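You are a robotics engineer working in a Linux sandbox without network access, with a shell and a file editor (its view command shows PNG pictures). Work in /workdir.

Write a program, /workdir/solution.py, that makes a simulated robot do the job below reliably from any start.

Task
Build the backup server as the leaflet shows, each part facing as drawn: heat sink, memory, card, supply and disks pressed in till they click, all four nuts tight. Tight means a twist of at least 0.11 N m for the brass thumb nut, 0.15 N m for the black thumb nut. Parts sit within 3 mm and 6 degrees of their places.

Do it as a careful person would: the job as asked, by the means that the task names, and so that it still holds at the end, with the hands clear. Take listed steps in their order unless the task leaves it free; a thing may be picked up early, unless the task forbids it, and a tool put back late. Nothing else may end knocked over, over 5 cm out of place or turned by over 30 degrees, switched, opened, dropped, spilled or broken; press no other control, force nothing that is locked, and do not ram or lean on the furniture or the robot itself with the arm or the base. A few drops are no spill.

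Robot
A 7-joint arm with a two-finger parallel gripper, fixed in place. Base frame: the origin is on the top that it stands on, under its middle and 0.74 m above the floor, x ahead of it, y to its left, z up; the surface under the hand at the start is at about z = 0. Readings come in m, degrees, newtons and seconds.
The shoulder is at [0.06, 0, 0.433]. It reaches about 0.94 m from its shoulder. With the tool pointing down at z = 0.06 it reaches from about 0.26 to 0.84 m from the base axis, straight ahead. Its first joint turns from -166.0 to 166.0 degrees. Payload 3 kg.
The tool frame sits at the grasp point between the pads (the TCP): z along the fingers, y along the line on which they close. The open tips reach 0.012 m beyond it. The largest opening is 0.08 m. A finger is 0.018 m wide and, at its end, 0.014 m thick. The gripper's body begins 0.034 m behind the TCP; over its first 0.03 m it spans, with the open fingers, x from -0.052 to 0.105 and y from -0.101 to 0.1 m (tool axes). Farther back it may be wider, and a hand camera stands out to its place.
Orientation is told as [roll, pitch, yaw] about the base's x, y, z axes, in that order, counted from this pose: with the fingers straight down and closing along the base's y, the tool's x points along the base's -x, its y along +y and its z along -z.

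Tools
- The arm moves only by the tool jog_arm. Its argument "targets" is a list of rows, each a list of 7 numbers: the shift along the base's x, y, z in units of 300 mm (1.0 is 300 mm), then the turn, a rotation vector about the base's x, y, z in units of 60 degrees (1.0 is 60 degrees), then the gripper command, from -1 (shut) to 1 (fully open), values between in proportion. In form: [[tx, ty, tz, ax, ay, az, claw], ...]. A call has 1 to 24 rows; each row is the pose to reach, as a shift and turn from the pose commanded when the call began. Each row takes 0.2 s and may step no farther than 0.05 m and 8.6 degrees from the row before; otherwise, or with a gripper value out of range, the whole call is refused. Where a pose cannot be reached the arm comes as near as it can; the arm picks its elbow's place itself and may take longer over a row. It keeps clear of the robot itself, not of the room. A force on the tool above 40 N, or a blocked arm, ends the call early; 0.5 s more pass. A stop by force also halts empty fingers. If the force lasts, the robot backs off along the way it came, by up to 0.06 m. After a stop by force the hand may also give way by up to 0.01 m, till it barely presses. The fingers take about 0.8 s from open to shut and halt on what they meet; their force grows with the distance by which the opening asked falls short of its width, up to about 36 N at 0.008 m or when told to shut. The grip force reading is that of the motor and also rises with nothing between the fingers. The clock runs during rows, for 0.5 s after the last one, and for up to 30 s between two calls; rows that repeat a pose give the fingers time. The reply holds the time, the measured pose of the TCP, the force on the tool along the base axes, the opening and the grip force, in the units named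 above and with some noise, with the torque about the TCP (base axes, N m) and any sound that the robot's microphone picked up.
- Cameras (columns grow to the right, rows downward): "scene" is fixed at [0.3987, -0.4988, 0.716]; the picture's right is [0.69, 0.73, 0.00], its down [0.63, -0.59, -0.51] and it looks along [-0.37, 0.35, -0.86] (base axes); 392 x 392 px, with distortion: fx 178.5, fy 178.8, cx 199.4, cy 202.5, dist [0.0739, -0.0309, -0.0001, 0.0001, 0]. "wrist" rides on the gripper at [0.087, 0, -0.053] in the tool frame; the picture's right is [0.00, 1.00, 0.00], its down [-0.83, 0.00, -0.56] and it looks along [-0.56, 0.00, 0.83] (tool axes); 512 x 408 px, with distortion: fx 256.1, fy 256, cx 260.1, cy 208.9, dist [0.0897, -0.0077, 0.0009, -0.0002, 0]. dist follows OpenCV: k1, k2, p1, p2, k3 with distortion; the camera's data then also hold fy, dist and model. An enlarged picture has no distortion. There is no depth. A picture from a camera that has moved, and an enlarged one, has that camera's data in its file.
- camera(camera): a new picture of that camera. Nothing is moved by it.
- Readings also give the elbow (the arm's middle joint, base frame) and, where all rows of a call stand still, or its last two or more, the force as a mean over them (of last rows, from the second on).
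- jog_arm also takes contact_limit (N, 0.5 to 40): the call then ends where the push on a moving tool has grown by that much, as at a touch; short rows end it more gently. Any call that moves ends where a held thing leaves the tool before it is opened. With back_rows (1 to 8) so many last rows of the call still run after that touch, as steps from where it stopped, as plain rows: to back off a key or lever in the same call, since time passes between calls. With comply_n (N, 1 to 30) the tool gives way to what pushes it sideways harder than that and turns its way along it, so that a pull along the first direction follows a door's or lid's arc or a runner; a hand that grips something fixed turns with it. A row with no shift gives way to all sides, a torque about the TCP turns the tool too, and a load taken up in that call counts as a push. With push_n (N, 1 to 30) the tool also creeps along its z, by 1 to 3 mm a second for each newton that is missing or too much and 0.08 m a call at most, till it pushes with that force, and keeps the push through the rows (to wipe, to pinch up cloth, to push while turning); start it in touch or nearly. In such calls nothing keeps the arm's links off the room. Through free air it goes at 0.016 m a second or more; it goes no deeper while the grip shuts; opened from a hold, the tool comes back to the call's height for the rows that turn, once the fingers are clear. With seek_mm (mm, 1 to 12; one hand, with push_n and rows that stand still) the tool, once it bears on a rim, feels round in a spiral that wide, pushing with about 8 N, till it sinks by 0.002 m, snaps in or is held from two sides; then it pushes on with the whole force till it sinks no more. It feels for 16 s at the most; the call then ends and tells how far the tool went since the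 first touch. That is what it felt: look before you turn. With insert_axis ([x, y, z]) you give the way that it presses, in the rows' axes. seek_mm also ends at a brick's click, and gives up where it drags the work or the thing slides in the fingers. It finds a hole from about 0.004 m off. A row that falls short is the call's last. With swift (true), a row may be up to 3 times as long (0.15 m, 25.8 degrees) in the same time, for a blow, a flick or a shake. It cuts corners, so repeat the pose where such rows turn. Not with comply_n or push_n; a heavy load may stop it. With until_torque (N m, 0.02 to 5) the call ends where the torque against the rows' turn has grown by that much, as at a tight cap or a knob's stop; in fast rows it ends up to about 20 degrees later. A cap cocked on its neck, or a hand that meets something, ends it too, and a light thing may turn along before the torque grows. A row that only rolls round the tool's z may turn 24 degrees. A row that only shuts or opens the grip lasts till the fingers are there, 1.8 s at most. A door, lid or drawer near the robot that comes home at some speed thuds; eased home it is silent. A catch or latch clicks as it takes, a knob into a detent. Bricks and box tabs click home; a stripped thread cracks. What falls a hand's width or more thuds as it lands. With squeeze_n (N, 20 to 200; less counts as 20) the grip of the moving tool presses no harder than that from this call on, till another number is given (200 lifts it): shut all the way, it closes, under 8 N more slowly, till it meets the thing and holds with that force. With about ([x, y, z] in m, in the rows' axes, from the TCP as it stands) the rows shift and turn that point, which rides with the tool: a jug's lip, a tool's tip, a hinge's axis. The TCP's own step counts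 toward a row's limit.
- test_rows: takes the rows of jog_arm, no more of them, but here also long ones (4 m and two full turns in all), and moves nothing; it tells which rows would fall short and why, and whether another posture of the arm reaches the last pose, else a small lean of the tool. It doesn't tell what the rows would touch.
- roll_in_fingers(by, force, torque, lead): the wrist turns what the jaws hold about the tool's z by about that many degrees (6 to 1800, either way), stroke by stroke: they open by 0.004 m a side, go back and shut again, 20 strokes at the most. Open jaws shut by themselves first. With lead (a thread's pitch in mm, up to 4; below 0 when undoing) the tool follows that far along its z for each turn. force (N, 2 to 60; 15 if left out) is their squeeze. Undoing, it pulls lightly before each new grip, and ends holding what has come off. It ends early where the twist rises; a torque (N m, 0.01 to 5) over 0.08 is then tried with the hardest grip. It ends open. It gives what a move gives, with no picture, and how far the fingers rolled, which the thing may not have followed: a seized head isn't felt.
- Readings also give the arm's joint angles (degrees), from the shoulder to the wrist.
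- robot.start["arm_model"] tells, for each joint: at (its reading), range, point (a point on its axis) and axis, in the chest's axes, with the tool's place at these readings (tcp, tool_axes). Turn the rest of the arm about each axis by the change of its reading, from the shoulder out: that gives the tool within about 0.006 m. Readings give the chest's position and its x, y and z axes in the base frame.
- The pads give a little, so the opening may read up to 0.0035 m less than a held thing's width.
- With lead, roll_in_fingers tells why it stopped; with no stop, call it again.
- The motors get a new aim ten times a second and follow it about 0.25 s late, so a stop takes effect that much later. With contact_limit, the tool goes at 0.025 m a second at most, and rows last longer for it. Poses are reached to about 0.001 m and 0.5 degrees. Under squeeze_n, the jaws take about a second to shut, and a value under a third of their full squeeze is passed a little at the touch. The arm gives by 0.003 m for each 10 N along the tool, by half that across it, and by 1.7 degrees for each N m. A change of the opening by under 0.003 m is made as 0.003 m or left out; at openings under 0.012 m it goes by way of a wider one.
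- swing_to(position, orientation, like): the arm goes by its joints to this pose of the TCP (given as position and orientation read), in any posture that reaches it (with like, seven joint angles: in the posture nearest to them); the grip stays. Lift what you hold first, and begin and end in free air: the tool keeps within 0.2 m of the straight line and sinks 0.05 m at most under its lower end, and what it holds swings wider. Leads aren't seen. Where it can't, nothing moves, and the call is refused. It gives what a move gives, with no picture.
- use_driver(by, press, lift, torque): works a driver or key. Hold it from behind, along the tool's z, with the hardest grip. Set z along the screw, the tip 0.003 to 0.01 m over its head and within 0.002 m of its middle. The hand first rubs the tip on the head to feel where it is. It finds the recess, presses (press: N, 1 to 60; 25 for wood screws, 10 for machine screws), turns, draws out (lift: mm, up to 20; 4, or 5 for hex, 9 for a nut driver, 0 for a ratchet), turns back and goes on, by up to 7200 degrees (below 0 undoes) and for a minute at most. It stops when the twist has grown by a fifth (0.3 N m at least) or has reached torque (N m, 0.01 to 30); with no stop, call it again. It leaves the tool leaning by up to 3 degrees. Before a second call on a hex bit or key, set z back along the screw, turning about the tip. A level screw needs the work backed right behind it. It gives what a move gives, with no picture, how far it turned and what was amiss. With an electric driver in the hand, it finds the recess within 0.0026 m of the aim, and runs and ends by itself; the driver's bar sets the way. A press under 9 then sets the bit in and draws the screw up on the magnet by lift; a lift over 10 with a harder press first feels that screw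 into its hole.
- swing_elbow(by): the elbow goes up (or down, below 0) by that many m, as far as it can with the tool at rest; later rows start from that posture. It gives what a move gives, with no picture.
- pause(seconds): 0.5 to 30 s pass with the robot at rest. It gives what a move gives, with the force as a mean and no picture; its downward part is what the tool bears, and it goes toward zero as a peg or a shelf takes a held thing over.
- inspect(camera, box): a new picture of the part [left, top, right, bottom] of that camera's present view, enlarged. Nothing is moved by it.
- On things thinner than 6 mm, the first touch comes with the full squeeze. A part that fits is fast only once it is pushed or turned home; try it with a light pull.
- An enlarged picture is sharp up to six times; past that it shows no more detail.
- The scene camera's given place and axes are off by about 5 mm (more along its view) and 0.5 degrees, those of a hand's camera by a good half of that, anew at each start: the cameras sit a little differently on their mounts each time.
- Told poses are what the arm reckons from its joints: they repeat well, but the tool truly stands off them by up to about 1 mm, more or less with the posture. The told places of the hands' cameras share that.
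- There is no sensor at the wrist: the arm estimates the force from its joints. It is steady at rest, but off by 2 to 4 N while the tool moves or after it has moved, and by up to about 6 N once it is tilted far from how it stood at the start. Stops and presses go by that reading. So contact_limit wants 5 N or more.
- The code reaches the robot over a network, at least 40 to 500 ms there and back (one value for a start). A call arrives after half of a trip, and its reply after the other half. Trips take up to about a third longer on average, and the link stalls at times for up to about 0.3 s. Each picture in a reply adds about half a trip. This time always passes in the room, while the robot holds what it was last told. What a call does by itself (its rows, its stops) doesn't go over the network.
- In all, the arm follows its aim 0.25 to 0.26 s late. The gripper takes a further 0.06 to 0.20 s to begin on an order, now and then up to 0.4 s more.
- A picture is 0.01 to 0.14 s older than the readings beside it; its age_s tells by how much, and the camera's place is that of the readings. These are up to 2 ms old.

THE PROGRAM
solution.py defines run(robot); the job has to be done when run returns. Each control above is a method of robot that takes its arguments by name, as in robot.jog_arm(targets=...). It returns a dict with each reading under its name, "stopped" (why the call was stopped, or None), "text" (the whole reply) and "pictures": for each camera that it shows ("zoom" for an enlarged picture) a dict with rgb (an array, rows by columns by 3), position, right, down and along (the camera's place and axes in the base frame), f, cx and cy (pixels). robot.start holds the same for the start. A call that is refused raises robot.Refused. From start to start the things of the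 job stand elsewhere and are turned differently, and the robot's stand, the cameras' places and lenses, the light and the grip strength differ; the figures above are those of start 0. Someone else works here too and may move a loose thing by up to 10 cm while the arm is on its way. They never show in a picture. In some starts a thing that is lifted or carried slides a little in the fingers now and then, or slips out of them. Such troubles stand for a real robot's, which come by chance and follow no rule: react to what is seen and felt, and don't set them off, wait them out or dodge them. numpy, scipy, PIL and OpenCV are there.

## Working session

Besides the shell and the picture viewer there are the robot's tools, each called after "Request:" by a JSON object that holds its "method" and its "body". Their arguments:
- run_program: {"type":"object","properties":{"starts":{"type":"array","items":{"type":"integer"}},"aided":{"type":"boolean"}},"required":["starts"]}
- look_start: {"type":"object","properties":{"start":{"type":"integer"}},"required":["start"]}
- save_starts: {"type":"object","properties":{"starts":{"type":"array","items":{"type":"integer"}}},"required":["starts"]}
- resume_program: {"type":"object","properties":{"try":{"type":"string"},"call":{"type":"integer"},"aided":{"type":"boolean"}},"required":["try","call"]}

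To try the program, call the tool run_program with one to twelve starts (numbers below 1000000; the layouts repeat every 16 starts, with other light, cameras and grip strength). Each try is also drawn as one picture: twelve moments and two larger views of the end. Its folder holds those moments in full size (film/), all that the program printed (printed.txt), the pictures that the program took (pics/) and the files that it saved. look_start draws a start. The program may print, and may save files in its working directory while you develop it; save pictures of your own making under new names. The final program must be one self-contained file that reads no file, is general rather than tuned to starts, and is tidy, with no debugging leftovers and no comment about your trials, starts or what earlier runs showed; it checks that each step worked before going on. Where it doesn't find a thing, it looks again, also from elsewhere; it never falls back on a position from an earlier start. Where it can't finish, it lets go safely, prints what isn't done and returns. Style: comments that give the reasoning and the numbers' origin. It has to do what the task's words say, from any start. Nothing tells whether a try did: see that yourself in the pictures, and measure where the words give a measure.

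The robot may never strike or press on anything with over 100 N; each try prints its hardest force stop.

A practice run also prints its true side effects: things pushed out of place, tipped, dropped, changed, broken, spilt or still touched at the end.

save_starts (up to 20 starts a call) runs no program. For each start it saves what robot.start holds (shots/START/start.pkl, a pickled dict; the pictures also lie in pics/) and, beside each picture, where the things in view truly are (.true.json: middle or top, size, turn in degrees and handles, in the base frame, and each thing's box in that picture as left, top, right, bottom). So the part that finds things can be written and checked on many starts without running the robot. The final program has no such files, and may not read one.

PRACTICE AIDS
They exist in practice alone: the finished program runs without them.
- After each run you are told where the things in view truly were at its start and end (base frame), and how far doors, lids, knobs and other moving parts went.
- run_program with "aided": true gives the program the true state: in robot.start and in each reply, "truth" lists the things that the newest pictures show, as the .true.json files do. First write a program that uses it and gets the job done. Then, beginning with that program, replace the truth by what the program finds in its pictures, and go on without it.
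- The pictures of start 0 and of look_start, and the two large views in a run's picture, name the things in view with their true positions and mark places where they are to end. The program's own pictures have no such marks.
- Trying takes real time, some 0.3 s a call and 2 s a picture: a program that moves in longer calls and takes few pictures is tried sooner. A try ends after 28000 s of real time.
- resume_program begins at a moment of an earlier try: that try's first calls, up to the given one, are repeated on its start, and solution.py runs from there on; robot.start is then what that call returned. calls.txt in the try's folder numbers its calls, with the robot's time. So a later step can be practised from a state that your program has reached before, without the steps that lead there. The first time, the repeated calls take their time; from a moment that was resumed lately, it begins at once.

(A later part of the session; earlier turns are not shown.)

```bash
cd /workdir && cat src/45_scene.py
```

```text
# ---------------------------------------------------------------------------------------------------------------------
# The scene: what lies where
# ---------------------------------------------------------------------------------------------------------------------

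MAT, STAND = 8 * MM, 16 * MM  # heights of the mats, and of the processor's stand on one
TABLE = Boxes.of([(-1000, 1000, -1000, 1000, -100, 0)])
# Before anything is known: the tallest part is 131 mm, and the leaflet stands somewhere beyond half a metre.
ANY_PART = Boxes.of([(-1000, 1000, -1000, 1000, -100, 140)])
UNKNOWN_ROOM = Boxes.join([ANY_PART] + [Boxes.of([(500, 1000, -200, 200, 0, 270)]).placed(at(0, 0, 0, a)) for a in (-70, -35, 0, 35)])
# Places to look down from, in the chassis' frame (mm): over the mats at its two ends, then farther afield.
LOOKOUTS = [(320, -90), (290, 100), (-300, 70), (-330, -130), (-430, 40), (-200, -60), (0, -20), (200, 20), (400, 130),
            (500, -180), (200, -260), (-200, -260), (-500, -180)]
SURVEY_HEIGHT = 0.36
SEEN, SURE = 0.45, 0.58  # a part at its true pose shows 0.55 to 0.95 of its edges, a false match seldom 0.5


class Thing:
    def __init__(self, kind, pose):
        self.kind, self.pose = kind, pose
        self.fitted = False  # True once it is built in
        self.level = None  # the height of what it was set down on
        self.views = []  # close pictures from several sides, kept while it lies as it fell
        self.attempts = 0  # at fetching it

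    @property
    def hull(self):
        return self.kind.hull.placed(self.pose)

    @property
    def middle(self):
        return self.pose @ self.kind.shape.middle

    @property
    def lowest(self):
        hull = self.hull
        return (hull.centres[:, 2] - (abs(hull.axes[:, 2]) * hull.halves).sum(1)).min()

    def flattened(self):
        """The same part turned about its middle till it lies level, and which of its axes is then upright."""
        up = np.argmax(abs(self.pose.R[2]))
        upward = self.pose.R[:, up] * np.sign(self.pose.R[2, up])
        turn = Rotation.align_vectors([Z], [upward])[0].as_matrix() @ self.pose.R
        return Thing(self.kind, Pose(self.middle - turn @ self.kind.shape.middle, turn)), np.arange(3) == up

    def gap_to(self, boxes):
        return self.kind.hull.gaps(self.pose.t[None], self.pose.R[None], boxes)[0]

    def overlaps(self, other):
        """Whether two parts reach into each other by more than errors of measuring explain."""
        return self.gap_to(other.hull) < (-0.002 if other.kind is self.kind else -0.005)


def grid(centre, radius, step):
    line = np.arange(-radius, radius + step, step)
    spots = np.stack(np.meshgrid(line, line), -1).reshape(-1, 2)
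    return spots[norm(spots) <= radius] + centre[:2]


class Scene:
    """Takes pictures with the wrist camera and keeps track of the things that they show."""

    def __init__(self, arm):
        self.arm = arm
        self.lens = arm.robot.start["pictures"]["wrist"]
        self.camera = arm.pose.inv @ View(self.lens, Pose()).told  # in the tool frame
        self.mount, self.white = Pose(), None
        self.chassis = self.leaflet = None
        self.things, self.fixtures, self.lost, self.sketches = [], [], [], {}
        self.mat_spots = []  # where the pictures showed the mats' colour
        self.seats = []  # the empty seats that the part which is being sought may have fallen into

    def obstacles(self, *without):
        if self.leaflet is None:
            return UNKNOWN_ROOM
        return Boxes.join([TABLE, self.leaflet.hull] + [t.hull for t in self.things + self.fixtures if t not in without])

    def screens(self):
        hand, plate = (Shape([(c, h + 0.001, False, None) for c, h in zip(boxes.centres, boxes.halves)])
                       for boxes in (fingers(self.arm.width), PLATE))
        sheet = [(LEAFLET_SHEET, self.leaflet.pose @ LEAFLET_SLOPE)] if self.leaflet else []
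        return [(hand, self.arm.pose), (plate, Pose())] + sheet + [(t.kind.shape, t.pose) for t in self.things + self.fixtures]

    def shoot(self, box):
        picture = self.arm.robot.inspect(camera="wrist", box=[int(round(b)) for b in box])["pictures"]["zoom"]
        return View(picture, self.mount, self.screens(), self.white)

    def wide(self):
        return self.shoot([0, 0, *self.lens["rgb"].shape[1::-1]])

    def quarters(self):
        half = np.array(self.lens["rgb"].shape[1::-1]) // 2
        return [self.shoot([*(corner * half), *((corner + 1) * half)]) for corner in np.array([[0, 0], [1, 0], [0, 1], [1, 1]])]

    def close_up(self, points, margin, sought=None):
        """A picture enlarged as far as it still takes in these points with a margin (m); sharp up to six times."""
        local = (self.arm.pose @ self.camera @ self.mount).inv @ points
        depth = np.maximum(local[:, 2:], 0.02)
        flat = local[:, :2] / depth
        pixels = flat * (1 + self.lens["dist"][0] * np.minimum(norm(flat), 1.3) ** 2)[:, None] * self.lens["f"]
        size = np.array(self.lens["rgb"].shape[1::-1])
        low, high = (np.clip(pick(pixels + side * margin / depth * self.lens["f"], 0) + (self.lens["cx"], self.lens["cy"]), 0, size)
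                     for pick, side in ((np.min, -1), (np.max, 1)))
        extent = size * max(((high - low) / size).max(), 1 / 6)
        corner = np.clip((low + high - extent) / 2, 0, size - extent)
        view = self.shoot([*corner, *(corner + extent)])
        # The part that is sought may have moved, so it hides nothing at its old place.
        view.screens = [(shape, pose) for shape, pose in view.screens if not sought or pose is not sought.pose]
        return view

    def go_look(self, target, distance, slants=(0,), unlike=None):
        """Brings the camera's axis onto a point, by the easiest yaw that gives a free view, and no nearer than is safe.
        Returns whether it got there. The way of looking differs by 22 degrees or more from `unlike`, if that is given."""
        clearance = Clearance(Boxes.join([self.obstacles(), ANY_PART]), self.arm.opening)
        in_the_way = Boxes.join([PLATE] + [thing.hull for thing in self.things
                                           if thing.kind is CHASSIS or thing.hull.distances(target[None])[0] > 0.005])
        ahead = math.degrees(math.atan2(target[1], target[0]))
        tilt = math.degrees(math.acos(self.camera.R[2, 2]))

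        def is_hidden(R):
            sight = target - np.arange(0.03, 0.2, 0.005)[:, None] * (R @ self.camera.R[:, 2])
            return in_the_way.distances(sight).min() < 0.01

        turns = [tool_turn(ahead + turn, tilt - slant) for slant in slants for turn in (0, 35, -35, 70, -70, 110, -110, 180)]
        for R in sorted(turns, key=is_hidden):
            if unlike is not None and R @ self.camera.R[:, 2] @ unit(unlike) > math.cos(math.radians(22)):
                continue
            poses = [Pose(target - R @ (self.camera @ (d * Z)), R) for d in distance + np.arange(0, 0.13, 0.02)]
            poses = list(itertools.compress(poses, clearance.are_open(*clearance.gaps(*stack(poses)))))[:1]
            if poses and clearance.joint_room(poses) > 4 and self.arm.travel(poses, clearance):
                return True
        return False

    def sketch(self, kind, rest):
        if (kind, rest) not in self.sketches:
            self.sketches[kind, rest] = Sketch(kind.shape, kind.colour_in(rest), RESTS[rest])
        return self.sketches[kind, rest]

    def tint(self, kind, pose, views):
        """The share of a part's most telling colour that the pictures show where it should be."""
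        sketch = self.sketch(kind, kind.rest_at(pose))
        points = sketch.rest.inv @ sketch.groups[1][0]
        values = []
        for view in views:
            maps, stride = view.clues(2)
            pixels = view.project(pose @ points[view.in_sight(kind.shape, pose, points)])
            values += list(maps[(*(np.rint(pixels[:, ::-1]).astype(int) // stride).T, sketch.key_layer)])
        return np.sum(values, dtype=float) / 255 / (len(values) + 3)

    def measure(self, kind, guess, views, spread, pivot=None):
        """A part's pose near a guess, and how sure that is, from 0 to 1."""
        views = [v for v in views if v.shows(v.project(guess @ kind.shape.middle), -0.5 * kind.shape.radius * v.f / 0.3)] or views
        pose, share = fit(kind.shape, guess, views, spread, pivot)
        return pose, share * min(1, 0.3 + 1.2 * self.tint(kind, pose, views))

    def candidates(self, kind, views, centre, radius, fallen):
        """Where round a point the pictures may show a part of this kind: (sureness, pose), best first."""
        found, by_edges = [], fallen and kind.period
        heights = np.arange(0, 0.07, 0.02) if fallen else [0, MAT] + [STAND] * (kind is PROCESSOR)
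        if by_edges:  # a box that may lie any way is tried on the straight edges that the pictures show
            edges = edges_in_space(views)
            edges = edges[norm((edges.mean(1) - centre)[:, :2]) < radius + kind.shape.radius][:500]
            middles, turns = boxes_on(edges, kind.hull.halves[0])
            lowest = middles[:, 2] - abs(turns[:, 2]) @ kind.hull.halves[0]
            middles += turns @ (kind.shape.middle - kind.hull.centres[0])
            possible = (lowest > -0.008) & (lowest < 0.12) & (norm((middles - centre)[:, :2]) < radius)
            nearest = np.argmax(turns[:, 2] @ np.array([turn[2] for turn in RESTS.values()]).T, 1)
            LOG("   edges", len(edges), int(possible.sum()))
        for rest in kind.rests if fallen else kind.usual_rests:
            sketch = self.sketch(kind, rest)
            period = 360 if "on" in rest.split() else kind.period
            if by_edges:
                chosen = possible & (nearest == list(RESTS).index(rest))
                seeds = sketch.from_poses(views, middles[chosen], turns[chosen])
            else:
                seeds = sketch.from_grid(views, self.free_spots(centre, radius, fallen), heights, period, fallen)
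            places = sketch.refine(views, *seeds, period, 2 * kind.count + 2, fallen)
            for place, rating in zip(places, sketch.rate(places, views, 0.002, 120, fallen)):
                if rating > 0.45:
                    tip = 1.5 if rest == "upright" and not fallen else 6
                    pose, sureness = self.measure(kind, sketch.pose(place), views, (1.5, 1.5, 2.5, tip, tip, 3))
                    likely = self.likelihood(Thing(kind, pose)) if fallen else 1
                    found.append((math.sqrt(sureness * rating) * likely, pose))
        return sorted(found, key=lambda entry: -entry[0])

    def find_chassis(self):
        """Looks ahead and to both sides till it sees the chassis; returns its pose and the pictures."""
        views = []
        for bearing in (0, -35, 35, -70, 70):
            if self.go_look(rot(2, bearing) @ [0.35, 0, 0], 0.42):
                views.append(self.wide())
                if self.chassis is None:
                    self.white = table_grey(views)
                for view in views:
                    view.white, view.screens = self.white, view.screens[:2]
                sketch = self.sketch(CHASSIS, "upright")
                seeds = sketch.from_grid(views, lambda step: grid(np.array([0.3, 0]), 0.3, step), [0], 360)
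                places = sketch.refine(views, *seeds, 360, 3)
                found = [fit(CHASSIS.shape, sketch.pose(p), views[-1:], (4, 4, 3, 0.4, 0.4, 1)) for p in places]
                pose, share = max(found, key=lambda entry: entry[1], default=(None, 0))
                LOG("chassis", [round(f[1], 2) for f in found])
                if share > (0.45 if self.chassis is None else 0.35):  # later on, parts hide much of it
                    return pose, views
        raise Trouble("the chassis is not to be seen")

    def move_build(self, change):
        for thing in self.things:
            if thing.fitted:
                thing.pose = (change @ thing.pose).squared()

    def set_up(self):
        """Finds the chassis, learns from it how the camera is mounted, and finds the leaflet behind it."""
        self.arm.set_opening(0)
        pose, views = self.find_chassis()
        # Rolling the hand on the spot shows the camera's place about the tool's axis.
        bearing = math.degrees(math.atan2(pose.t[1], pose.t[0]))
        for yaw in (-85, -10, 65, 140):
            tool = Pose(rot(2, bearing) @ [0.375, 0, 0.26], tool_turn(bearing + yaw))
            if self.arm.travel([tool], Clearance(UNKNOWN_ROOM, 0)):
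                views.append(self.wide())
        self.mount, pose = calibrate(CHASSIS.shape, pose, views)
        self.chassis = Thing(CHASSIS, pose)
        self.chassis.fitted = True
        self.things = [self.chassis]
        for view in views:
            view.camera = view.told @ self.mount
            view.screens.append((CHASSIS.shape, pose))
        found = [fit(LEAFLET.shape, pose @ at(x, y, 0), views, (20, 5, 0.3, 0.1, 0.1, 3))
                 for x in (-40, 0, 40) for y in range(135, 250, 12)]
        place, share = max(found, key=lambda entry: entry[1])
        LOG("mount", self.mount.t / MM, turn_between(np.eye(3), self.mount.R), "chassis", pose.t / MM, pose.yaw,
            "leaflet", (pose.inv @ place).t / MM, (pose.inv @ place).yaw, sorted(round(f[1], 2) for f in found)[::-4])
        # A leaflet that was not made out is taken to stand as near as it can.
        self.leaflet = Thing(LEAFLET, place if share > 0.4 else pose @ at(0, 135, 0))

    def missing(self):
        return [kind for kind in KINDS if sum(thing.kind is kind for thing in self.things) < kind.count]

    def free_spots(self, centre, radius, fallen):
        """A function that gives, for a grid step, the spots to try around a point; only a fallen part lies on others."""
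        taken = Boxes.join([t.hull for t in self.things if not fallen] + [LEAFLET_GROUND.placed(self.leaflet.pose)])

        def spots(step):
            places = grid(centre, radius, step)
            offsets = np.pad(places[:, None] - taken.centres[:, :2], ((0, 0), (0, 0), (0, 1)))
            return places[(abs(np.einsum("kji,nkj->nki", taken.axes, offsets)) > taken.halves + 0.004).any(2).all(1)]
        return spots

    def has_room(self, thing):
        is_seated = thing.pose.tilt < 12 and any(norm((seat.t - thing.pose.t)[:2]) < 0.006 for seat in self.seats)
        others = [other for other in self.things + [self.leaflet]
                  if other is not thing and not (is_seated and other.kind in (CHASSIS, BOARD))]  # their hulls have no holes
        return thing.lowest > -0.006 and not any(map(thing.overlaps, others))

    def likelihood(self, thing):
        """Whether a part can lie like this: 0 inside something else, 1 if its middle is over what it touches.
        Between these is a part that seems to hang in the air, for it may lie on something unknown."""
        if not self.has_room(thing) or thing.gap_to(self.obstacles(thing)) > 0.02:
            return 0
        points = thing.hull.lattice(0.004)
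        touching = points[self.obstacles(thing).distances(points) < 0.004, :2].astype(np.float32)
        is_borne = len(touching) and cv2.pointPolygonTest(cv2.convexHull(touching), tuple(thing.middle[:2]), True) > -0.004
        return 1 if is_borne else 0.85

    def levels(self, thing):
        """The heights at which a loose part may rest: table, mat or stand, or the top of something below it."""
        if thing.level is not None:
            return [thing.level]
        others = Boxes.join([other.hull for other in self.things + self.fixtures if other is not thing])
        offsets = np.einsum("kji,kj->ki", others.axes, (thing.middle - others.centres) * [1, 1, 0])
        tops = others.centres[:, 2] + (abs(others.axes[:, 2]) * others.halves).sum(1)
        below = (abs(offsets) < others.halves + 0.003).all(1) & (abs(tops - thing.lowest) < 0.012)
        return np.unique(np.round([0, MAT] + [STAND] * (thing.kind is PROCESSOR) + list(tops[below]), 4))

    def shifted_fits(self, kind, pose, views):
        """Long edges, and rows of chips or fins, fit fairly well when shifted lengthwise; so such shifts are tried."""
        for axis, length in zip(np.eye(3), kind.shape.high - kind.shape.low):
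            shifts = np.arange(0.008, max(0.3 * length, 0.02), 0.01) if length > 0.028 and abs(pose.R[2] @ axis) < 0.7 else ()
            for shift, side in itertools.product(shifts, SIDES):
                other, sureness = self.measure(kind, pose @ Pose(side * shift * axis), views, np.r_[0.5 + 3 * axis, [0.5] * 3])
                if abs((pose.inv @ other).t @ axis) > 0.003:
                    yield sureness - 0.02, other

    def examine(self, thing, views):
        """Corrects a loose part's pose from close pictures; returns how sure that is."""
        kind, found, levels = thing.kind, [], self.levels(thing)
        guesses = [thing.pose] + [thing.pose @ at(0, 0, 0, 180)] * (kind.period == 360)
        for guess in guesses:
            for spread, doubt in (((4, 4, 5, 12, 12, 6), 0.14), ((2.5, 2.5, 3, 2, 2, 3), 0.1)):
                free, sureness = self.measure(kind, guess, views, spread)
                found.append((sureness - doubt / len(views) ** 2, sureness, free))
            # One picture tells distance and slant poorly. If the part may well lie flat at a known level, it does.
            for start, level in itertools.product((guess, free), levels):
                flat, upright = Thing(kind, start).flattened()
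                sight = flat.middle - views[-1].camera.t
                spread = np.r_[np.where(upright, 0.2, 2), np.where(upright, 2.5, 0.05)]
                pose, sureness = self.measure(kind, flat.pose.shifted(sight * (level - flat.lowest) / sight[2]), views, spread)
                found.append((sureness, sureness, pose))
        _, sureness, pose = max(found, key=lambda entry: entry[0])
        sureness, pose = max([(sureness, pose), *self.shifted_fits(kind, pose, views)], key=lambda entry: entry[0])
        LOG("  examine", [view.name for view in views], kind.name, [round(float(f[1]), 2) for f in found], pose.t / MM, round(pose.yaw), round(pose.tilt, 1))
        if len(views) > 1:  # pictures from several postures agree only to about 0.5 mm
            sureness = np.mean([self.measure(kind, pose, [view], [0.5] * 6)[1] for view in views])
        if kind is FAN:  # it looks the same on each of its four rims
            pose = max((nudged(pose, Pose(kind.shape.middle), np.r_[0, 0, 0, turn * X]) for turn in (0, 90, 180, 270)),
                       key=lambda option: round(3 * option.R[2, 2]))
        if kind.period == 0:  # a round part's spin is free: on its side its y is taken to be level, else it is kept
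            on_side = abs(pose.R[2, 2]) < 0.85
            pose = pose @ at(0, 0, 0, math.degrees(math.atan2(pose.R[2, 1], pose.R[2, 0])) if on_side
                             else -(thing.pose.inv @ pose).yaw)
        if sureness > SEEN:
            thing.pose = pose
        return sureness

    def refresh(self, thing):
        """Measures a loose part anew from close by; returns whether it is still about there."""
        view = self.close_up(thing.pose @ thing.kind.shape.corners, 0.012, thing)
        if thing.views and self.examine(thing, thing.views + [view]) > SEEN:
            if self.measure(thing.kind, thing.pose, [view], [0.3] * 6)[1] > SEEN:  # the older pictures still hold
                return True
        return self.examine(thing, [view]) > SEEN

    def look_again(self, thing):
        """Looks at a loose part from farther off, in case glare or a poor angle hid it."""
        return any(self.go_look(thing.middle, 0.25, slants) and self.refresh(thing) for slants in ((35, 25), (5, 15)))

    def lose(self, thing):
        self.things.remove(thing)
        self.lost.append(thing)

    def loose(self, kind):
        return [thing for thing in self.things if thing.kind is kind and not thing.fitted]

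    def lookouts(self):
        return [self.chassis.pose @ (np.array([x, y, 0]) * MM) for x, y in LOOKOUTS]

    def scan(self, centre):
        """Looks for the missing parts from where the camera is, and checks each in an enlarged picture."""
        views = self.quarters()
        self.note_mats(views, centre)
        for kind in KINDS:
            known, tried = -1, []
            while kind in self.missing() and known < len(self.things):  # one find may bring out another behind it
                known = len(self.things)
                for promise, guess in self.candidates(kind, views, centre, 0.25, False):
                    thing = Thing(kind, guess)
                    if (promise < 0.45 or kind not in self.missing() or not self.has_room(thing) or len(tried) > 9
                            or any(norm(middle - thing.middle) < 0.004 for middle in tried)):
                        continue
                    tried.append(thing.middle)
                    view = self.close_up(thing.pose @ kind.shape.corners, 0.01)
                    sureness = self.examine(thing, [view]) * view.cover(kind.shape, thing.pose) ** 0.5
                    LOG("  %s %s %.2f" % (view.name, thing.kind.name, sureness), (thing.middle / MM).round(), round(thing.pose.yaw), round(thing.pose.tilt), self.has_room(thing))
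                    if sureness > 0.5 and sureness * promise > 0.36 and self.has_room(thing) and thing.lowest < STAND + 0.006:
                        self.things.append(thing)
                        for view in views:
                            view.screens.append((kind.shape, thing.pose))

    def note_mats(self, views, centre):
        spots = np.pad(grid(centre, 0.3, 0.003), ((0, 0), (0, 1)), constant_values=MAT)
        for view in views:
            pixels = view.project(spots)
            u, v = pixels[view.shows(pixels)].astype(int).T
            self.mat_spots.append(spots[view.shows(pixels)][view.clues(1)[0][v, u, LAYERS["mat"]] > 200])

    def add_fixtures(self):
        """Takes in the two mats, as the largest patches of their colour, and the holders of the parts on them."""
        cell, floor_plan = 0.004, np.zeros((500, 500), np.uint8)
        floor_plan[tuple((np.concatenate(self.mat_spots)[:, 1::-1] / cell + 250).astype(int).clip(0, 499).T)] = 1
        floor_plan = cv2.morphologyEx(floor_plan, cv2.MORPH_OPEN, np.ones((4, 4), np.uint8))
        floor_plan = cv2.morphologyEx(floor_plan, cv2.MORPH_CLOSE, np.ones((3, 3), np.uint8))
        patches = cv2.findContours(floor_plan, cv2.RETR_EXTERNAL, cv2.CHAIN_APPROX_SIMPLE)[0]
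        for patch in sorted(patches, key=cv2.contourArea)[-2:]:
            middle, size, yaw = map(np.array, cv2.minAreaRect(patch))
            pose = Pose([*(middle - 249.5) * cell, 0], rot(2, yaw))
            self.fixtures.append(Thing(fixture(*size * cell / MM, (0, MAT / MM)), pose))
        for thing in self.things:
            if thing.kind in HOLDERS and thing.pose.tilt < 5:
                holder = Thing(HOLDERS[thing.kind], thing.flattened()[0].pose)
                if abs(holder.lowest - MAT) < 0.003:
                    self.fixtures.append(holder)

    def survey(self):
        """Looks over the table, from more and more places, till no part is missing."""
        for target in self.lookouts():
            if self.missing() and self.go_look(target, SURVEY_HEIGHT):
                self.scan(target)
        self.add_fixtures()

    def look_from_two_sides(self, target, distance, shoot):
        """Pictures from two directions, which together tell how high things lie."""
        views = []
        for slants in ((12, 25, 35, 5), (25, 35, 5, 12)):
            if self.go_look(target, distance, slants, target - views[0].camera.t if views else None):
                views += shoot()
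        return views

    def check_loose(self, views):
        """Loses the parts that these pictures should show but do not, for a part that falls knocks others over."""
        for thing in [thing for thing in self.things if not thing.fitted]:
            shape, pose = thing.kind.shape, thing.pose
            if sum(view.cover(shape, pose) for view in views) > 0.7:
                sureness = self.measure(thing.kind, pose, views, (1.5, 1.5, 1, 1, 1, 2))[1]
                LOG("  check", thing.kind.name, sureness, (thing.middle / MM).round())
                if sureness < 0.35:  # from afar, a thin part in its holder shows little more than that
                    self.lose(thing)
                    for view in views:
                        view.screens = [screen for screen in view.screens if screen[1] is not pose]

    def look_closer(self, hunch):
        """The best match for a part near a pose where it may be, and how sure that is."""
        kind, found = hunch.kind, [(0, hunch)]
        views = self.look_from_two_sides(hunch.middle, 0.22, lambda: [self.close_up(hunch.pose @ kind.shape.corners, 0.018)])
        for view in views:
            view.play_down(view.screens)
        for pose in [pose for _, pose in self.candidates(kind, views, hunch.middle, 0.018, True)[:2]] + [hunch.pose] if views else ():
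            thing = Thing(kind, pose)
            thing.views = views
            sureness = self.examine(thing, views) * np.mean([view.cover(kind.shape, thing.pose) for view in views]) ** 0.2
            # The more often the fingers have tried a match in vain, the likelier it is a false one.
            thing.attempts = max((old.attempts for old in self.lost
                                  if old.kind is kind and norm(old.middle - thing.middle) < 0.006), default=0)
            found.append((sureness * self.likelihood(thing) * 0.93 ** thing.attempts, thing))
            LOG("  closer", views[0].name, len(views), sureness, found[-1][0], (thing.middle / MM).round(), round(thing.pose.yaw), round(thing.pose.tilt))
        return max(found, key=lambda entry: entry[0])

    def follow_up(self, hunch, doubtful):
        """Takes a part in if a closer look is sure of it. If not, the hunch and its best match go to `doubtful`."""
        sureness, thing = self.look_closer(hunch)
        if sureness > SURE:
            self.things.append(thing)
        else:
            doubtful.append((hunch, sureness, thing))
        return sureness > SURE

    def search_around(self, centre, doubtful):
        """Looks for the missing parts, which may lie any way up, tilted or on top of others."""
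        views = self.look_from_two_sides(centre, 0.33, self.quarters)
        self.check_loose(views)
        for view in views:
            view.play_down(view.screens)
        for kind in self.missing():
            most = len(doubtful) + 3
            for promise, guess in self.candidates(kind, views, centre, 0.2, True):
                hunch = Thing(kind, guess)
                if (promise < SEEN or len(doubtful) == most or kind not in self.missing() or not self.has_room(hunch)
                        or any(old.kind is kind and norm(old.middle - hunch.middle) < 0.012 for old, _, _ in doubtful)):
                    continue
                LOG(" hunch", views[0].name, kind.name, promise, (hunch.middle / MM).round(), round(guess.yaw), round(guess.tilt))
                if self.follow_up(hunch, doubtful):
                    for view in views:
                        view.screens.append((kind.shape, self.things[-1].pose))
                        view.play_down(view.screens[-1:])

    def find_again(self, kind, seats):
        """Looks for a missing part round where it was last seen. If it is needed now, the search goes on all over."""
        self.arm.set_opening(0)
        self.seats, doubtful = seats, []
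        near = [thing for thing in self.lost if thing.kind is kind][-1:]
        for thing in near:  # it may have fallen into a seat, or else it may still lie about as it did
            hunches = [Thing(kind, seat) for seat in seats if norm((thing.pose.t - seat.t)[:2]) < 0.015]
            for hunch in hunches + [thing] * (self.likelihood(thing) > 0):
                if kind in self.missing():
                    self.follow_up(hunch, doubtful)
        near = [thing.middle * [1, 1, 0] for thing in near]
        farther = sorted(self.lookouts(), key=lambda target: sum(norm(target - spot) for spot in near))
        for i, target in enumerate(near + farther):
            if kind in self.missing() and (i < 3 or not self.loose(kind)):
                self.search_around(target, doubtful)
            # When the likeliest places hold nothing better, a doubtful match is worth a try with the fingers.
            matches = [(sureness, thing) for _, sureness, thing in doubtful
                       if thing.kind is kind and sureness > (0.52 if i < 6 else SEEN) and self.has_room(thing)]
            if i >= 2 and matches and not self.loose(kind):
                self.things.append(max(matches, key=lambda entry: entry[0])[1])
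        self.seats = []
        if not self.loose(kind):
            raise Lost("the " + kind.name + " is not to be found")
```

```bash
cd /workdir && cat src/60_building.py src/70_main.py
```

```text
# ---------------------------------------------------------------------------------------------------------------------
# Building, in the leaflet's order
# ---------------------------------------------------------------------------------------------------------------------

ATTEMPTS = 16  # at each step
PITCH = {BRASS_NUT: 0.8 * MM, BLACK_NUT: 1 * MM}  # M5 and M6
TIGHT = {BRASS_NUT: 0.11, BLACK_NUT: 0.15}  # N m, from the task
TORQUE_DOUBT = 0.16  # N m; the arm's estimate wanders by up to this much


class Step:
    """A part's seat in the frame of its base. `entry` is how far above that it first meets a rim or stud, and `slack`
    how far above it a light push leaves it (mm)."""

    def __init__(self, kind, base, place, height, entry, slack=0, clicks=False):
        self.kind, self.base, self.seat = kind, base, at(*place, height)
        self.entry, self.slack, self.clicks = entry * MM, slack * MM, clicks
        self.thing, self.done = None, False
        self.to_turn = 0  # for a nut on its stud: the degrees that it has yet to go, by reckoning


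def leaflet_steps():
    return ([Step(BOARD, CHASSIS, BOARD_PLACE, STANDOFF, 15)]
            + [Step(BRASS_NUT, BOARD, hole, BOARD_TOP, 12, 5) for hole in HOLES]
            + [Step(PROCESSOR, BOARD, SOCKET, BOARD_TOP, 12, 0.8)]  # the fingertips come to rest on the socket's rim
            + [Step(HEAT_SINK, BOARD, SOCKET, BOARD_TOP + 6, 6, 2, True)]
            + [Step(MEMORY, BOARD, slot, BOARD_TOP, 7, 8, True) for slot in MEMORY_SLOTS]
            + [Step(CARD, BOARD, CARD_SLOT, BOARD_TOP, 7, 7, True), Step(SUPPLY, CHASSIS, SUPPLY_PLACE, FLOOR, 14, 2, True)]
            + [Step(FAN, CHASSIS, place, FLOOR, 24) for place in FAN_PLACES]
            + [Step(DISKS[colour], CHASSIS, bay, FLOOR, 55, 3, True) for colour, bay in zip(DISK_ORDER, BAYS)]
            + [Step(BAR, CHASSIS, (POSTS[0][0], 0), SHOULDER_OF_POST, 22.3)]
            + [Step(BLACK_NUT, CHASSIS, post, SHOULDER_OF_POST + 10.2, 12.1, 6.2) for post in POSTS])


class Builder(Handler):
    def __init__(self, scene):
        super().__init__(scene)
        self.steps, self.base_is_lost = leaflet_steps(), False

    def base(self, step):
        return next(thing for thing in self.scene.things if thing.kind is step.base)

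    def seat(self, step):
        return self.base(step).pose @ step.seat

    def look_at_base(self, step):
        """Measures the chassis or the board round a seat, and moves all that is built so far along with it."""
        base, scene = self.base(step), self.scene
        view = scene.close_up(self.seat(step).t[None], 0.045 + step.kind.shape.radius)
        near, far = (fit(base.kind.shape, base.pose, [view], (shift, shift, 0.7, 0.2, 0.2, shift / 3), Pose(step.seat.t))
                     for shift in (1.5, 5))
        pose, sureness = far if far[1] > near[1] + 0.05 else near
        LOG("  base", view.name, near[1], far[1], ((pose @ step.seat).t - self.seat(step).t) / MM, turn_between(base.pose.R, pose.R))
        if sureness < 0.33:
            self.base_is_lost = True
            raise Hindered("the " + base.kind.name + " is not seen where it was")
        scene.move_build(pose @ base.pose.inv)

    def press(self, step):
        """Pushes the held part in, ever harder, till it clicks and stays so when the fingers open."""
        arm = self.arm
        # Even a part that has clicked by itself gets a push, for any pull before the fingers open may undo the catch.
        for push in (12, 20, 28, 30, 30):
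            arm.run_rows([arm.aim] * 6, push_n=push, insert_axis=[0, 0, -1])
            LOG("  pushed", push, (self.held_pose().t - self.seat(step).t) / MM, arm.force, arm.heard)
            self.check_load()
            if arm.has_clicked:
                arm.set_opening(self.grip.opening(RELEASE))
                if arm.has_clicked:
                    return True
                arm.set_opening(0)
        return False

    def insert(self, step, facing, again):
        """Lines the held part up over its seat and puts it in; returns whether it went home."""
        arm, taken = self.arm, self.taken
        if not self.look_at_load(again):
            raise Hindered("the " + step.kind.name + " is not seen in the fingers")
        self.look_at_base(step)
        goal = self.seat(step) @ facing
        if taken is not self.taken and self.ease_with_load([goal], step.entry)[0] < 0:
            raise Hindered("the " + step.kind.name + " has slid in the fingers")
        arm.settle((goal @ self.grip.tool).shifted((step.entry + 0.004) * Z), self.grip.tool.inv.t)
        arm.heard = ""
        short, allowed = self.lower(goal, 0.002), step.slack + (0.003 if step.clicks else 0.002)
        if not arm.has_clicked and (short > allowed or again and step.clicks):
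            short = self.feel_in(goal)
        return short < allowed and (not step.clicks or self.press(step))

    def put_in(self, step):
        arm, scene, kind = self.arm, self.scene, step.kind
        goals = alike(kind, self.seat(step))
        if self.held:
            ease, goal = self.ease_with_load(goals, step.entry)
            if ease < 0.25:  # as good as that is a pose that has failed twice
                self.put_back(goals, step.entry)
        if not self.held:
            if kind in scene.missing():
                scene.find_again(kind, [self.seat(other) for other in self.steps if not other.thing
                                        and {other.kind, kind} <= ({kind} if kind not in DISKS.values() else {*DISKS.values()})])
            # A part that lies at the seat or has been dropped may be in the way of the others, so it goes first.
            # Then come those that stand upright, which leaves more room to turn the others over.
            choices = sorted(scene.loose(kind), key=lambda thing: (norm(thing.pose.t - goals[0].t) > 0.05,
                                                                   thing.attempts // 2, not thing.views, thing.pose.tilt > 45))
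            choices[0].attempts += 1
            goal = self.fetch(choices[0], goals, step.entry)
        thing, facing, tool = self.held, self.seat(step).inv @ goal, goal @ self.grip.tool
        hover = tool.shifted((step.entry + HOVER) * Z)
        self.come_over(hover, tool)
        for again in (False, True, True):
            if self.insert(step, facing, again):
                break
            arm.go(arm.aim.shifted((hover.t - arm.aim.t) * Z), step=0.005)
        else:
            raise Hindered("the " + kind.name + " does not go in")
        self.release()
        thing.pose = (self.seat(step) @ facing).shifted(step.slack * Z * (kind in PITCH))
        if step.clicks and not arm.has_clicked:
            raise Trouble("the " + kind.name + " came loose again")
        self.confirm(step, thing)
        self.rise()

    def confirm(self, step, thing):
        """Looks whether a part that was just let go sits in its place; if not, it counts as loose again."""
        scene, on_seat = self.scene, self.seat(step).inv @ thing.pose
        for again in (False, True):
            if again:  # a catch that takes may jolt the whole chassis aside
                scene.go_look(thing.middle, 0.25, (5, 15))
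                self.look_at_base(step)
                thing.pose = self.seat(step) @ on_seat
            view = scene.close_up(thing.pose @ step.kind.shape.corners, 0.012)
            pose, sureness = scene.measure(step.kind, thing.pose, [view], (1.2, 1.2, 0.5, 0.5, 0.5, 2))
            LOG("  seated", view.name, sureness, (thing.pose.inv @ pose).t / MM, turn_between(thing.pose.R, pose.R))
            # The socket leaves the processor 2 mm each way; farther off, it lies on the rim.
            if sureness > 0.4 and abs((thing.pose.inv @ pose).t).max() < ((1.4, 2.1)[again] if step.kind is PROCESSOR else 2.6) * MM:
                break
        else:
            raise Trouble("the " + step.kind.name + " does not sit right")
        thing.pose, thing.fitted, step.thing = pose, True, thing
        if step.kind in PITCH:
            step.to_turn = max(step.slack, (pose.t - self.seat(step).t)[2] - 0.0005) / PITCH[step.kind] * 360

    def stroke_room(self, nut, grip, clearance):
        """How far (degrees) the hand can turn a nut back and forth from a grip, up to 60 each way."""
        angles = np.arange(0, 61, 2)
        free = []
        for side in SIDES:
            things, body = clearance.gaps(*stack([nut @ at(0, 0, 0, side * angle) @ grip.tool for angle in angles]))
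            free.append(np.argmin(np.r_[(things > 0.0015) & (body > 0.002), False]) - 1)
        return 2 * min(free)

    def turning_grip(self, nut, way, clearance):
        """The grip that allows the longest strokes on a nut with some way to go down, and half their length."""
        best, choice, down = -math.inf, None, nut.pose.shifted(-way * Z)
        for grip in self.grips[nut.kind]:
            if 5 - grip.cost / 2 < best:
                break
            room = self.stroke_room(down, grip, clearance) if grip.tool.R[2, 2] < -0.6 else 0
            tool = nut.pose @ grip.tool
            cost = grip.cost / 2 + norm(turn_between(self.arm.aim.R, tool.R)) / 900

            def merit(ease):
                return 3 * math.log(room, 60) + ease - cost

            ease = self.ease(tool, clearance) if room >= 8 and merit(2) > best else -1
            while room >= 8 and ease > 0 and merit(ease) > best:
                tools = [tool] + [down @ at(0, 0, 0, side * room) @ grip.tool for side in (1, 0, -1)]
                if clearance.joint_room(tools) > 3 and self.is_reached(tools, tool @ BACK, self.travelling(None, None, clearance.opening)):
                    best, choice = merit(ease), (grip, room)
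                    break
                room *= 0.7
        if not choice:
            raise Trouble("no room to turn the " + nut.kind.name)
        LOG("turning", best, "cost", choice[0].cost, "lean", round(math.degrees(math.asin(0.999999 * choice[0].tool.R[2, 0]))), "yaw", round(Pose(R=nut.pose.R @ choice[0].tool.R @ DOWN).yaw), "room", choice[1])
        return choice

    def way_to_go(self, step):
        """Measures a nut on its stud; returns how far it is above its seat."""
        nut = step.thing
        self.look_at_base(step)
        view = self.scene.close_up(nut.pose @ nut.kind.shape.corners, 0.012)
        pose, sureness = self.scene.measure(nut.kind, nut.pose, [view], (0.8, 0.8, 2, 0.05, 0.05, 0.05))
        LOG("  nut", view.name, sureness, (pose.t - self.seat(step).t) / MM)
        if sureness < 0.35:
            raise Hindered("the " + nut.kind.name + " is not seen on its stud")
        nut.pose = pose
        return max((pose.t - self.seat(step).t)[2], 0)

    def strokes(self, nut, grip, room, way):
        """Takes a nut and gives it a series of strokes; yields how far each went and whether it ended by torque."""
        arm, opening, pace = self.arm, self.arm.opening, 4  # degrees a row

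        def tool(angle, height=0.0):
            return nut.pose @ Pose(height * Z, rot(2, angle)) @ grip.tool

        def arc(first, last, height=0.0):
            count = min(2 + int(abs(last - first) / pace), 20)
            return [tool(angle, height) for angle in np.linspace(first, last, count)]

        arm.settle(tool(0) @ Pose(-0.015 * Z))
        angle = 0
        try:
            if arm.follow([tool(0).shifted(arm.aim.t - arm.pose.t)], step=0.004, contact_limit=TOUCH):
                raise Hindered("the fingers met something beside the " + nut.kind.name)
            for _ in range(16):  # then it is time to look again, for the chassis may creep
                back = [arm.aim] + arc(angle, room) + [tool(room)] * 2  # open, turn back, wait, shut
                stopped = arm.run_rows(back, [opening] * (len(back) - 1) + [0])
                angle = -turn_between(arm.pose.R, tool(0).R)[2]
                if stopped:  # letting go of a nut under strain can jolt the arm
                    arm.set_opening(opening)
                    continue
                if abs(arm.width - grip.width) > 0.004:
                    raise Hindered("the fingers did not close on the " + nut.kind.name)
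                before, posture = arm.pose, arm.q
                stopped = arm.run_rows(arc(room, -room, -0.0005)[1:], until_torque=TIGHT[nut.kind] + TORQUE_DOUBT)
                stroke, by_torque = -turn_between(before.R, arm.pose.R)[2], "torque" in (stopped or "")
                LOG("   ", 0, round(stroke), arm.reply["wrist_torque"][2], arm.force, arm.width / MM, stopped and stopped[:60])
                # Close to its foot the whole arm swings round for a stroke. If that is quick, the hand strays from
                # the nut's axis and wrenches it, so the large joints are kept to some 3 degrees a row.
                pace = np.clip(3 * (stroke + 1) / (abs(arm.q - posture)[:4].max() + 1), 2, 8.4)
                sunk = min(stroke / 360 * PITCH[nut.kind], way)
                angle, way, nut.pose = angle - stroke, way - sunk, nut.pose.shifted(-sunk * Z)
                if stopped and not by_torque and stroke < room:
                    raise Hindered("the arm stopped in a stroke: " + stopped)
                yield stroke, by_torque
        finally:
            arm.set_opening(opening)
            arm.run_rows(arc(angle, 0))
            self.back_off()

    def tighten(self, step):
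        """Runs a nut down stroke by stroke, till it resists with well over the twist that is asked."""
        nut, opening = step.thing, self.grips[step.kind][0].opening(7 * MM)
        way = max((nut.pose.t - self.seat(step).t)[2], 0)
        nut.pose = Pose(nut.pose.t, rot(2, nut.pose.yaw))
        grip, room = self.turning_grip(nut, way, Clearance(self.scene.obstacles(nut), opening))
        tools = [nut.pose @ Pose(height * Z, rot(2, angle)) @ grip.tool
                 for height, angle in ((0, 0), (0, room), (0, -room), (-way, -room), (-way, room))]
        self.arm.set_opening(opening)
        self.come_over(tools[0] @ BACK, *tools)
        stops = []

        def is_tight():
            # The torque reading is noisy, so it is believed only once the whole thread has been run down, and when it
            # cuts six of eight strokes short. Failing that, the pads are left to slip on the seated nut for two turns,
            # which at the full squeeze takes 0.15 N m or more on a brass nut and 0.2 N m or more on a black one.
            return step.to_turn < (-60 if sum(stops[-8:]) >= 6 else -720)

        while not is_tight():
            count = len(stops)
            with contextlib.closing(self.strokes(nut, grip, room, self.way_to_go(step))) as series:
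                for stroke, by_torque in series:
                    step.to_turn -= max(stroke, 15)
                    stops.append(by_torque and stroke < 40)
                    if is_tight():
                        break
            if len(stops) == count:
                raise Hindered("the hand cannot turn about the " + nut.kind.name)
        way = self.way_to_go(step)
        if way > 0.001 and self.scene.go_look(nut.middle, 0.24, (35, 25)):  # a height shows best from the side
            way = self.way_to_go(step) - 0.0003
        if way > 0.001:
            step.to_turn = way / PITCH[nut.kind] * 360
            raise Trouble("the " + nut.kind.name + " is not down on its seat yet")
        self.rise()

    def review(self):
        """Looks over the finished server, one half at a time; returns the steps whose parts are not seen in place."""
        scene, wrong = self.scene, []
        for side in SIDES:
            steps = [step for step in self.steps if side * (scene.chassis.pose.inv @ step.thing.middle)[0] > 0]
            scene.go_look(scene.chassis.pose @ (np.array([side * 75, 0, 50]) * MM), 0.27)
            self.look_at_base(steps[0])
            for step in steps:
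                thing, shape = step.thing, step.kind.shape
                view = scene.close_up(thing.pose @ shape.corners, 0.012)
                if view.cover(shape, thing.pose) > 0.3:
                    pose, sureness = scene.measure(step.kind, thing.pose, [view], (1.5, 1.5, 1, 0.5, 0.5, 2))
                    miss = pose @ shape.middle - self.seat(step) @ shape.middle
                    LOG("  review", thing.kind.name, view.name, sureness, miss / MM)
                    if sureness < 0.25 or norm(miss) > 0.004:  # the 3 mm that are allowed, and the doubt of one picture
                        wrong.append(step)
        return wrong

    def recover(self):
        """Gets the hand clear after trouble, and takes in what has changed."""
        if self.has_dropped():
            self.held.pose = self.held_pose()
            self.arm.set_opening(0)
            self.arm.has_lost_load = False
        if self.has_dropped() and self.arm.width > 0.001:  # the fingers have caught it again by some narrower spot
            self.shed(norm((self.arm.pose.t - self.intent.t)[:2]) < 0.01)
        elif self.has_dropped():
            self.scene.lose(self.held)
            self.held = None
        self.rise()
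        if self.base_is_lost:
            if self.held:
                self.put_back()
            self.scene.move_build(self.scene.find_chassis()[0] @ self.scene.chassis.pose.inv)
            self.base_is_lost = False

    def give_up(self):
        """Puts down what the hand holds and gets it clear."""
        try:
            self.recover()
            if self.held:
                self.put_back()
        except (Trouble, self.arm.robot.Refused) as trouble:
            print("The hand may not be clear:", trouble)

    def do(self, step):
        for attempt in range(ATTEMPTS):
            try:
                if attempt:
                    self.recover()
                if not step.thing:
                    self.put_in(step)
                if step.kind in PITCH:
                    self.tighten(step)
                step.done = True
                return
            except Lost:
                raise
            except (Trouble, self.arm.robot.Refused) as trouble:
                print(f"{step.kind.name}: {trouble}")
                LOG("TROUBLE", _calls[0], trouble)
                if isinstance(trouble, Hindered) and self.intent and not self.has_dropped():
                    self.failures.append(self.intent)
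        raise Trouble("gave up on the " + step.kind.name)


def run(robot):
    scene = Scene(Arm(robot))
    builder, doubtful = Builder(scene), []
    steps = builder.steps
    try:
        for look in (scene.set_up, scene.survey):
            try:
                look()
            except (Trouble, robot.Refused) as trouble:
                print("Looking once more:", trouble)
                look()
        for step in steps:
            builder.do(step)
        doubtful = builder.review()
    except (Trouble, robot.Refused) as trouble:
        print("Stopped:", trouble)
        builder.give_up()
    left = [step.kind.name for step in steps if not step.done]
    print("Not done: " + ", ".join(left) if left else "The server is built.")
    if doubtful:
        print("Not seen in place at the end: " + ", ".join(step.kind.name for step in doubtful))
```

```bash
cd /workdir && sed -n 245,280p src/50_handling.py; cat src/10_geometry.py | head -150
```

```text
        arm.set_opening(0)
        LOG("  gripped", arm.width / MM, (arm.pose.t - tool.t) / MM)
        # The pads give by up to 3.5 mm. In a rough grip the part may turn, and be caught by any narrower spot.
        if not (0.002 if is_rough else grip.width - 0.0045) < arm.width < grip.width + 0.003:
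            self.leave(thing, grip, "the fingers did not close on the ")
        self.bench = self.bench or thing.flattened()[0].pose
        self.held, self.taken, arm.has_lost_load = thing, thing.pose.inv @ arm.pose, False
        self.grip = Grip(self.taken, arm.width + 0.001 if is_rough else grip.width)
        if arm.shift(0.025 * Z, step=0.005, **{"contact_limit": 2 * TOUCH} if is_rough else {}):
            self.shed(True)
            raise Hindered("the " + thing.kind.name + " does not come free")
        thing.level, thing.views = None, []
        self.check_load()
        if is_rough and not self.find_in_fingers(grip.tool.inv @ grip.square):
            self.shed(True)
            raise Hindered("the " + thing.kind.name + " is not seen in the fingers")

    def leave(self, thing, grip, reason):
        """Draws back from a part that is not as it seemed, and that therefore has to be found anew."""
        self.arm.set_opening(grip.opening(PLAY))
        self.back_off()
        self.scene.lose(thing)
        raise Hindered(reason + thing.kind.name)

    def find_in_fingers(self, squaring):
        """Measures a part in a rough grip, for the pads may have turned it square to them; returns whether it could."""
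        kind, pads, tool = self.held.kind, self.taken @ Pose(PAD_POINT * Z), self.arm.pose
        view = self.scene.close_up(self.held_pose() @ kind.shape.corners, 0.018, self.held)
        guesses = [(0, tool @ (self.taken @ Pose().towards(squaring, share)).inv) for share in (0, 0.5, 1)]
        # A small part may also have spun round between them, which is believed only if it fits clearly better.
        for yaw, slide in itertools.product(range(-90, 91, 30), (0, -0.005, 0.005)) if kind.shape.radius < 0.04 else ():
            point = tool @ (PAD_POINT * Z)
            guesses.append((0.06, Pose(point + slide * tool.R[:, 0], rot(2, yaw)) @ guesses[2][1].shifted(-point)))
        found = [self.scene.measure(kind, guess, [view], (1.5, 1.5, 1.5, 3, 3, 4), pads) for _, guess in guesses]
        pose, sureness = found[np.argmax([fitted[1] - doubt for fitted, (doubt, _) in zip(found, guesses)])]
        LOG("  rough", view.name, [round(float(f[1]), 2) for f in found], (self.held_pose().inv @ pose).t / MM, turn_between(self.held_pose().R, pose.R))
import contextlib
import itertools
import math
import re

import cv2
import numpy as np
from scipy.optimize import least_squares
from scipy.spatial.transform import Rotation

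# Lengths are in metres and angles in degrees; part drawings are in millimetres.
MM = 0.001
X, Y, Z = np.eye(3)
SIDES = (1, -1)


class Trouble(Exception):
    """A step did not work out; the caller may try again."""


class Hindered(Trouble):
    """The arm could not work in the pose that was chosen; another pose may do."""


class Lost(Trouble):
    """A part is nowhere to be seen, so another try is of no use."""


def rot(axis, degrees):
    """Rotation matrices about x, y or z (axis 0, 1 or 2) for any array of angles."""
    angle = np.radians(np.asarray(degrees, float))
    i, j = (axis + 1) % 3, (axis + 2) % 3
    R = np.zeros(angle.shape + (3, 3))
    R[..., axis, axis] = 1
    R[..., i, i] = R[..., j, j] = np.cos(angle)
    R[..., j, i] = np.sin(angle)
    R[..., i, j] = -np.sin(angle)
    return R


def turn_by(rotation_vector):
    return Rotation.from_rotvec(rotation_vector, degrees=True).as_matrix()


def turn_between(first, second):
    """The rotation vector, in the outer frame, that takes one orientation to another."""
    return Rotation.from_matrix(second @ first.T).as_rotvec(degrees=True)


def wrap(degrees, period=360):
    return (degrees + period / 2) % period - period / 2


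def norm(v):
    return np.linalg.norm(v, axis=-1)


def unit(v):
    return v / np.maximum(norm(v), 1e-12)[..., None]


class Pose:
    """A rigid placement; `@` chains poses or places points."""

    def __init__(self, t=(0, 0, 0), R=np.eye(3)):
        self.t, self.R = np.array(t, float), np.array(R, float)

    def __matmul__(self, other):
        if isinstance(other, Pose):
            return Pose(self.t + self.R @ other.t, self.R @ other.R)
        return np.asarray(other) @ self.R.T + self.t

    @property
    def inv(self):
        return Pose(-self.R.T @ self.t, self.R.T)

    @property
    def yaw(self):
        return math.degrees(math.atan2(self.R[1, 0], self.R[0, 0]))

    @property
    def tilt(self):
        return math.degrees(math.acos(np.clip(self.R[2, 2], -1, 1)))

    def squared(self):
        """The same pose rid of rounding errors, which otherwise grow with each correction."""
        return Pose(self.t, Rotation.from_matrix(self.R).as_matrix())

    def shifted(self, by):
        return Pose(self.t + by, self.R)

    def towards(self, other, share):
        return Pose(self.t + share * (other.t - self.t), turn_by(share * turn_between(self.R, other.R)) @ self.R)


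def at(x, y, z, yaw=0):
    """A pose given in millimetres."""
    return Pose(np.array([x, y, z]) * MM, rot(2, yaw))


class Boxes:
    """Oriented boxes: centres, axes (as columns) and half sizes."""

    def __init__(self, centres, axes, halves):
        self.centres, self.axes, self.halves = centres, axes, halves

    @staticmethod
    def of(spans):
        """From rows of (x0, x1, y0, y1, z0, z1) in millimetres."""
        spans = np.array(spans, float).reshape(-1, 3, 2) * MM
        return Boxes(spans.mean(2), np.tile(np.eye(3), (len(spans), 1, 1)), abs(spans[..., 1] - spans[..., 0]) / 2)

    @staticmethod
    def join(sets):
        sets = list(sets) + [Boxes.of([])]
        return Boxes(*(np.concatenate([getattr(s, name) for s in sets]) for name in ("centres", "axes", "halves")))

    def placed(self, pose):
        return Boxes(pose @ self.centres, pose.R @ self.axes, self.halves)

    def lattice(self, spacing):
        """Points throughout the boxes."""
        return np.concatenate([
            centre + np.array(list(itertools.product(*(np.linspace(-h, h, 2 + int(2 * h / spacing)) for h in half)))) @ axes.T
            for centre, axes, half in zip(self.centres, self.axes, self.halves)])

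    def distances(self, points):
        local = np.einsum("kji,nkj->nki", self.axes, points[:, None] - self.centres)
        return norm(np.maximum(abs(local) - self.halves, 0)).min(1)

    def gaps(self, origins, turns, others, far=0.04):
        """For each placement of these boxes, a lower bound (at most `far`) on their distance to the others."""
        centres = origins[:, None] + np.einsum("nij,mj->nmi", turns, self.centres)
        local = np.einsum("kji,nmkj->nmki", others.axes, centres[:, :, None] - others.centres, optimize=True)
        rough = norm(np.maximum(abs(local) - others.halves, 0)) - norm(self.halves)[:, None]
        n, m, k = np.nonzero(rough < far)
        # Separating-axis test in the frame of the other box: six face normals and nine edge pairs.
        mine = others.axes[k].transpose(0, 2, 1) @ turns[n] @ self.axes[m]
        edges = mine.transpose(0, 2, 1)
        crossed = np.cross(np.eye(3)[None, :, None], edges[:, None]).reshape(-1, 9, 3)
        crossed = np.where(norm(crossed)[..., None] > 1e-3, unit(crossed), X)
        normals = np.concatenate([np.broadcast_to(np.eye(3), edges.shape), edges, crossed], 1)
        apart = (abs(normals @ local[n, m, k][..., None]) - abs(normals) @ others.halves[k][..., None]
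                 - abs(normals @ mine) @ self.halves[m][..., None])
        result = np.full(len(origins), far)
        np.minimum.at(result, n, apart[..., 0].max(1))
        return result
```

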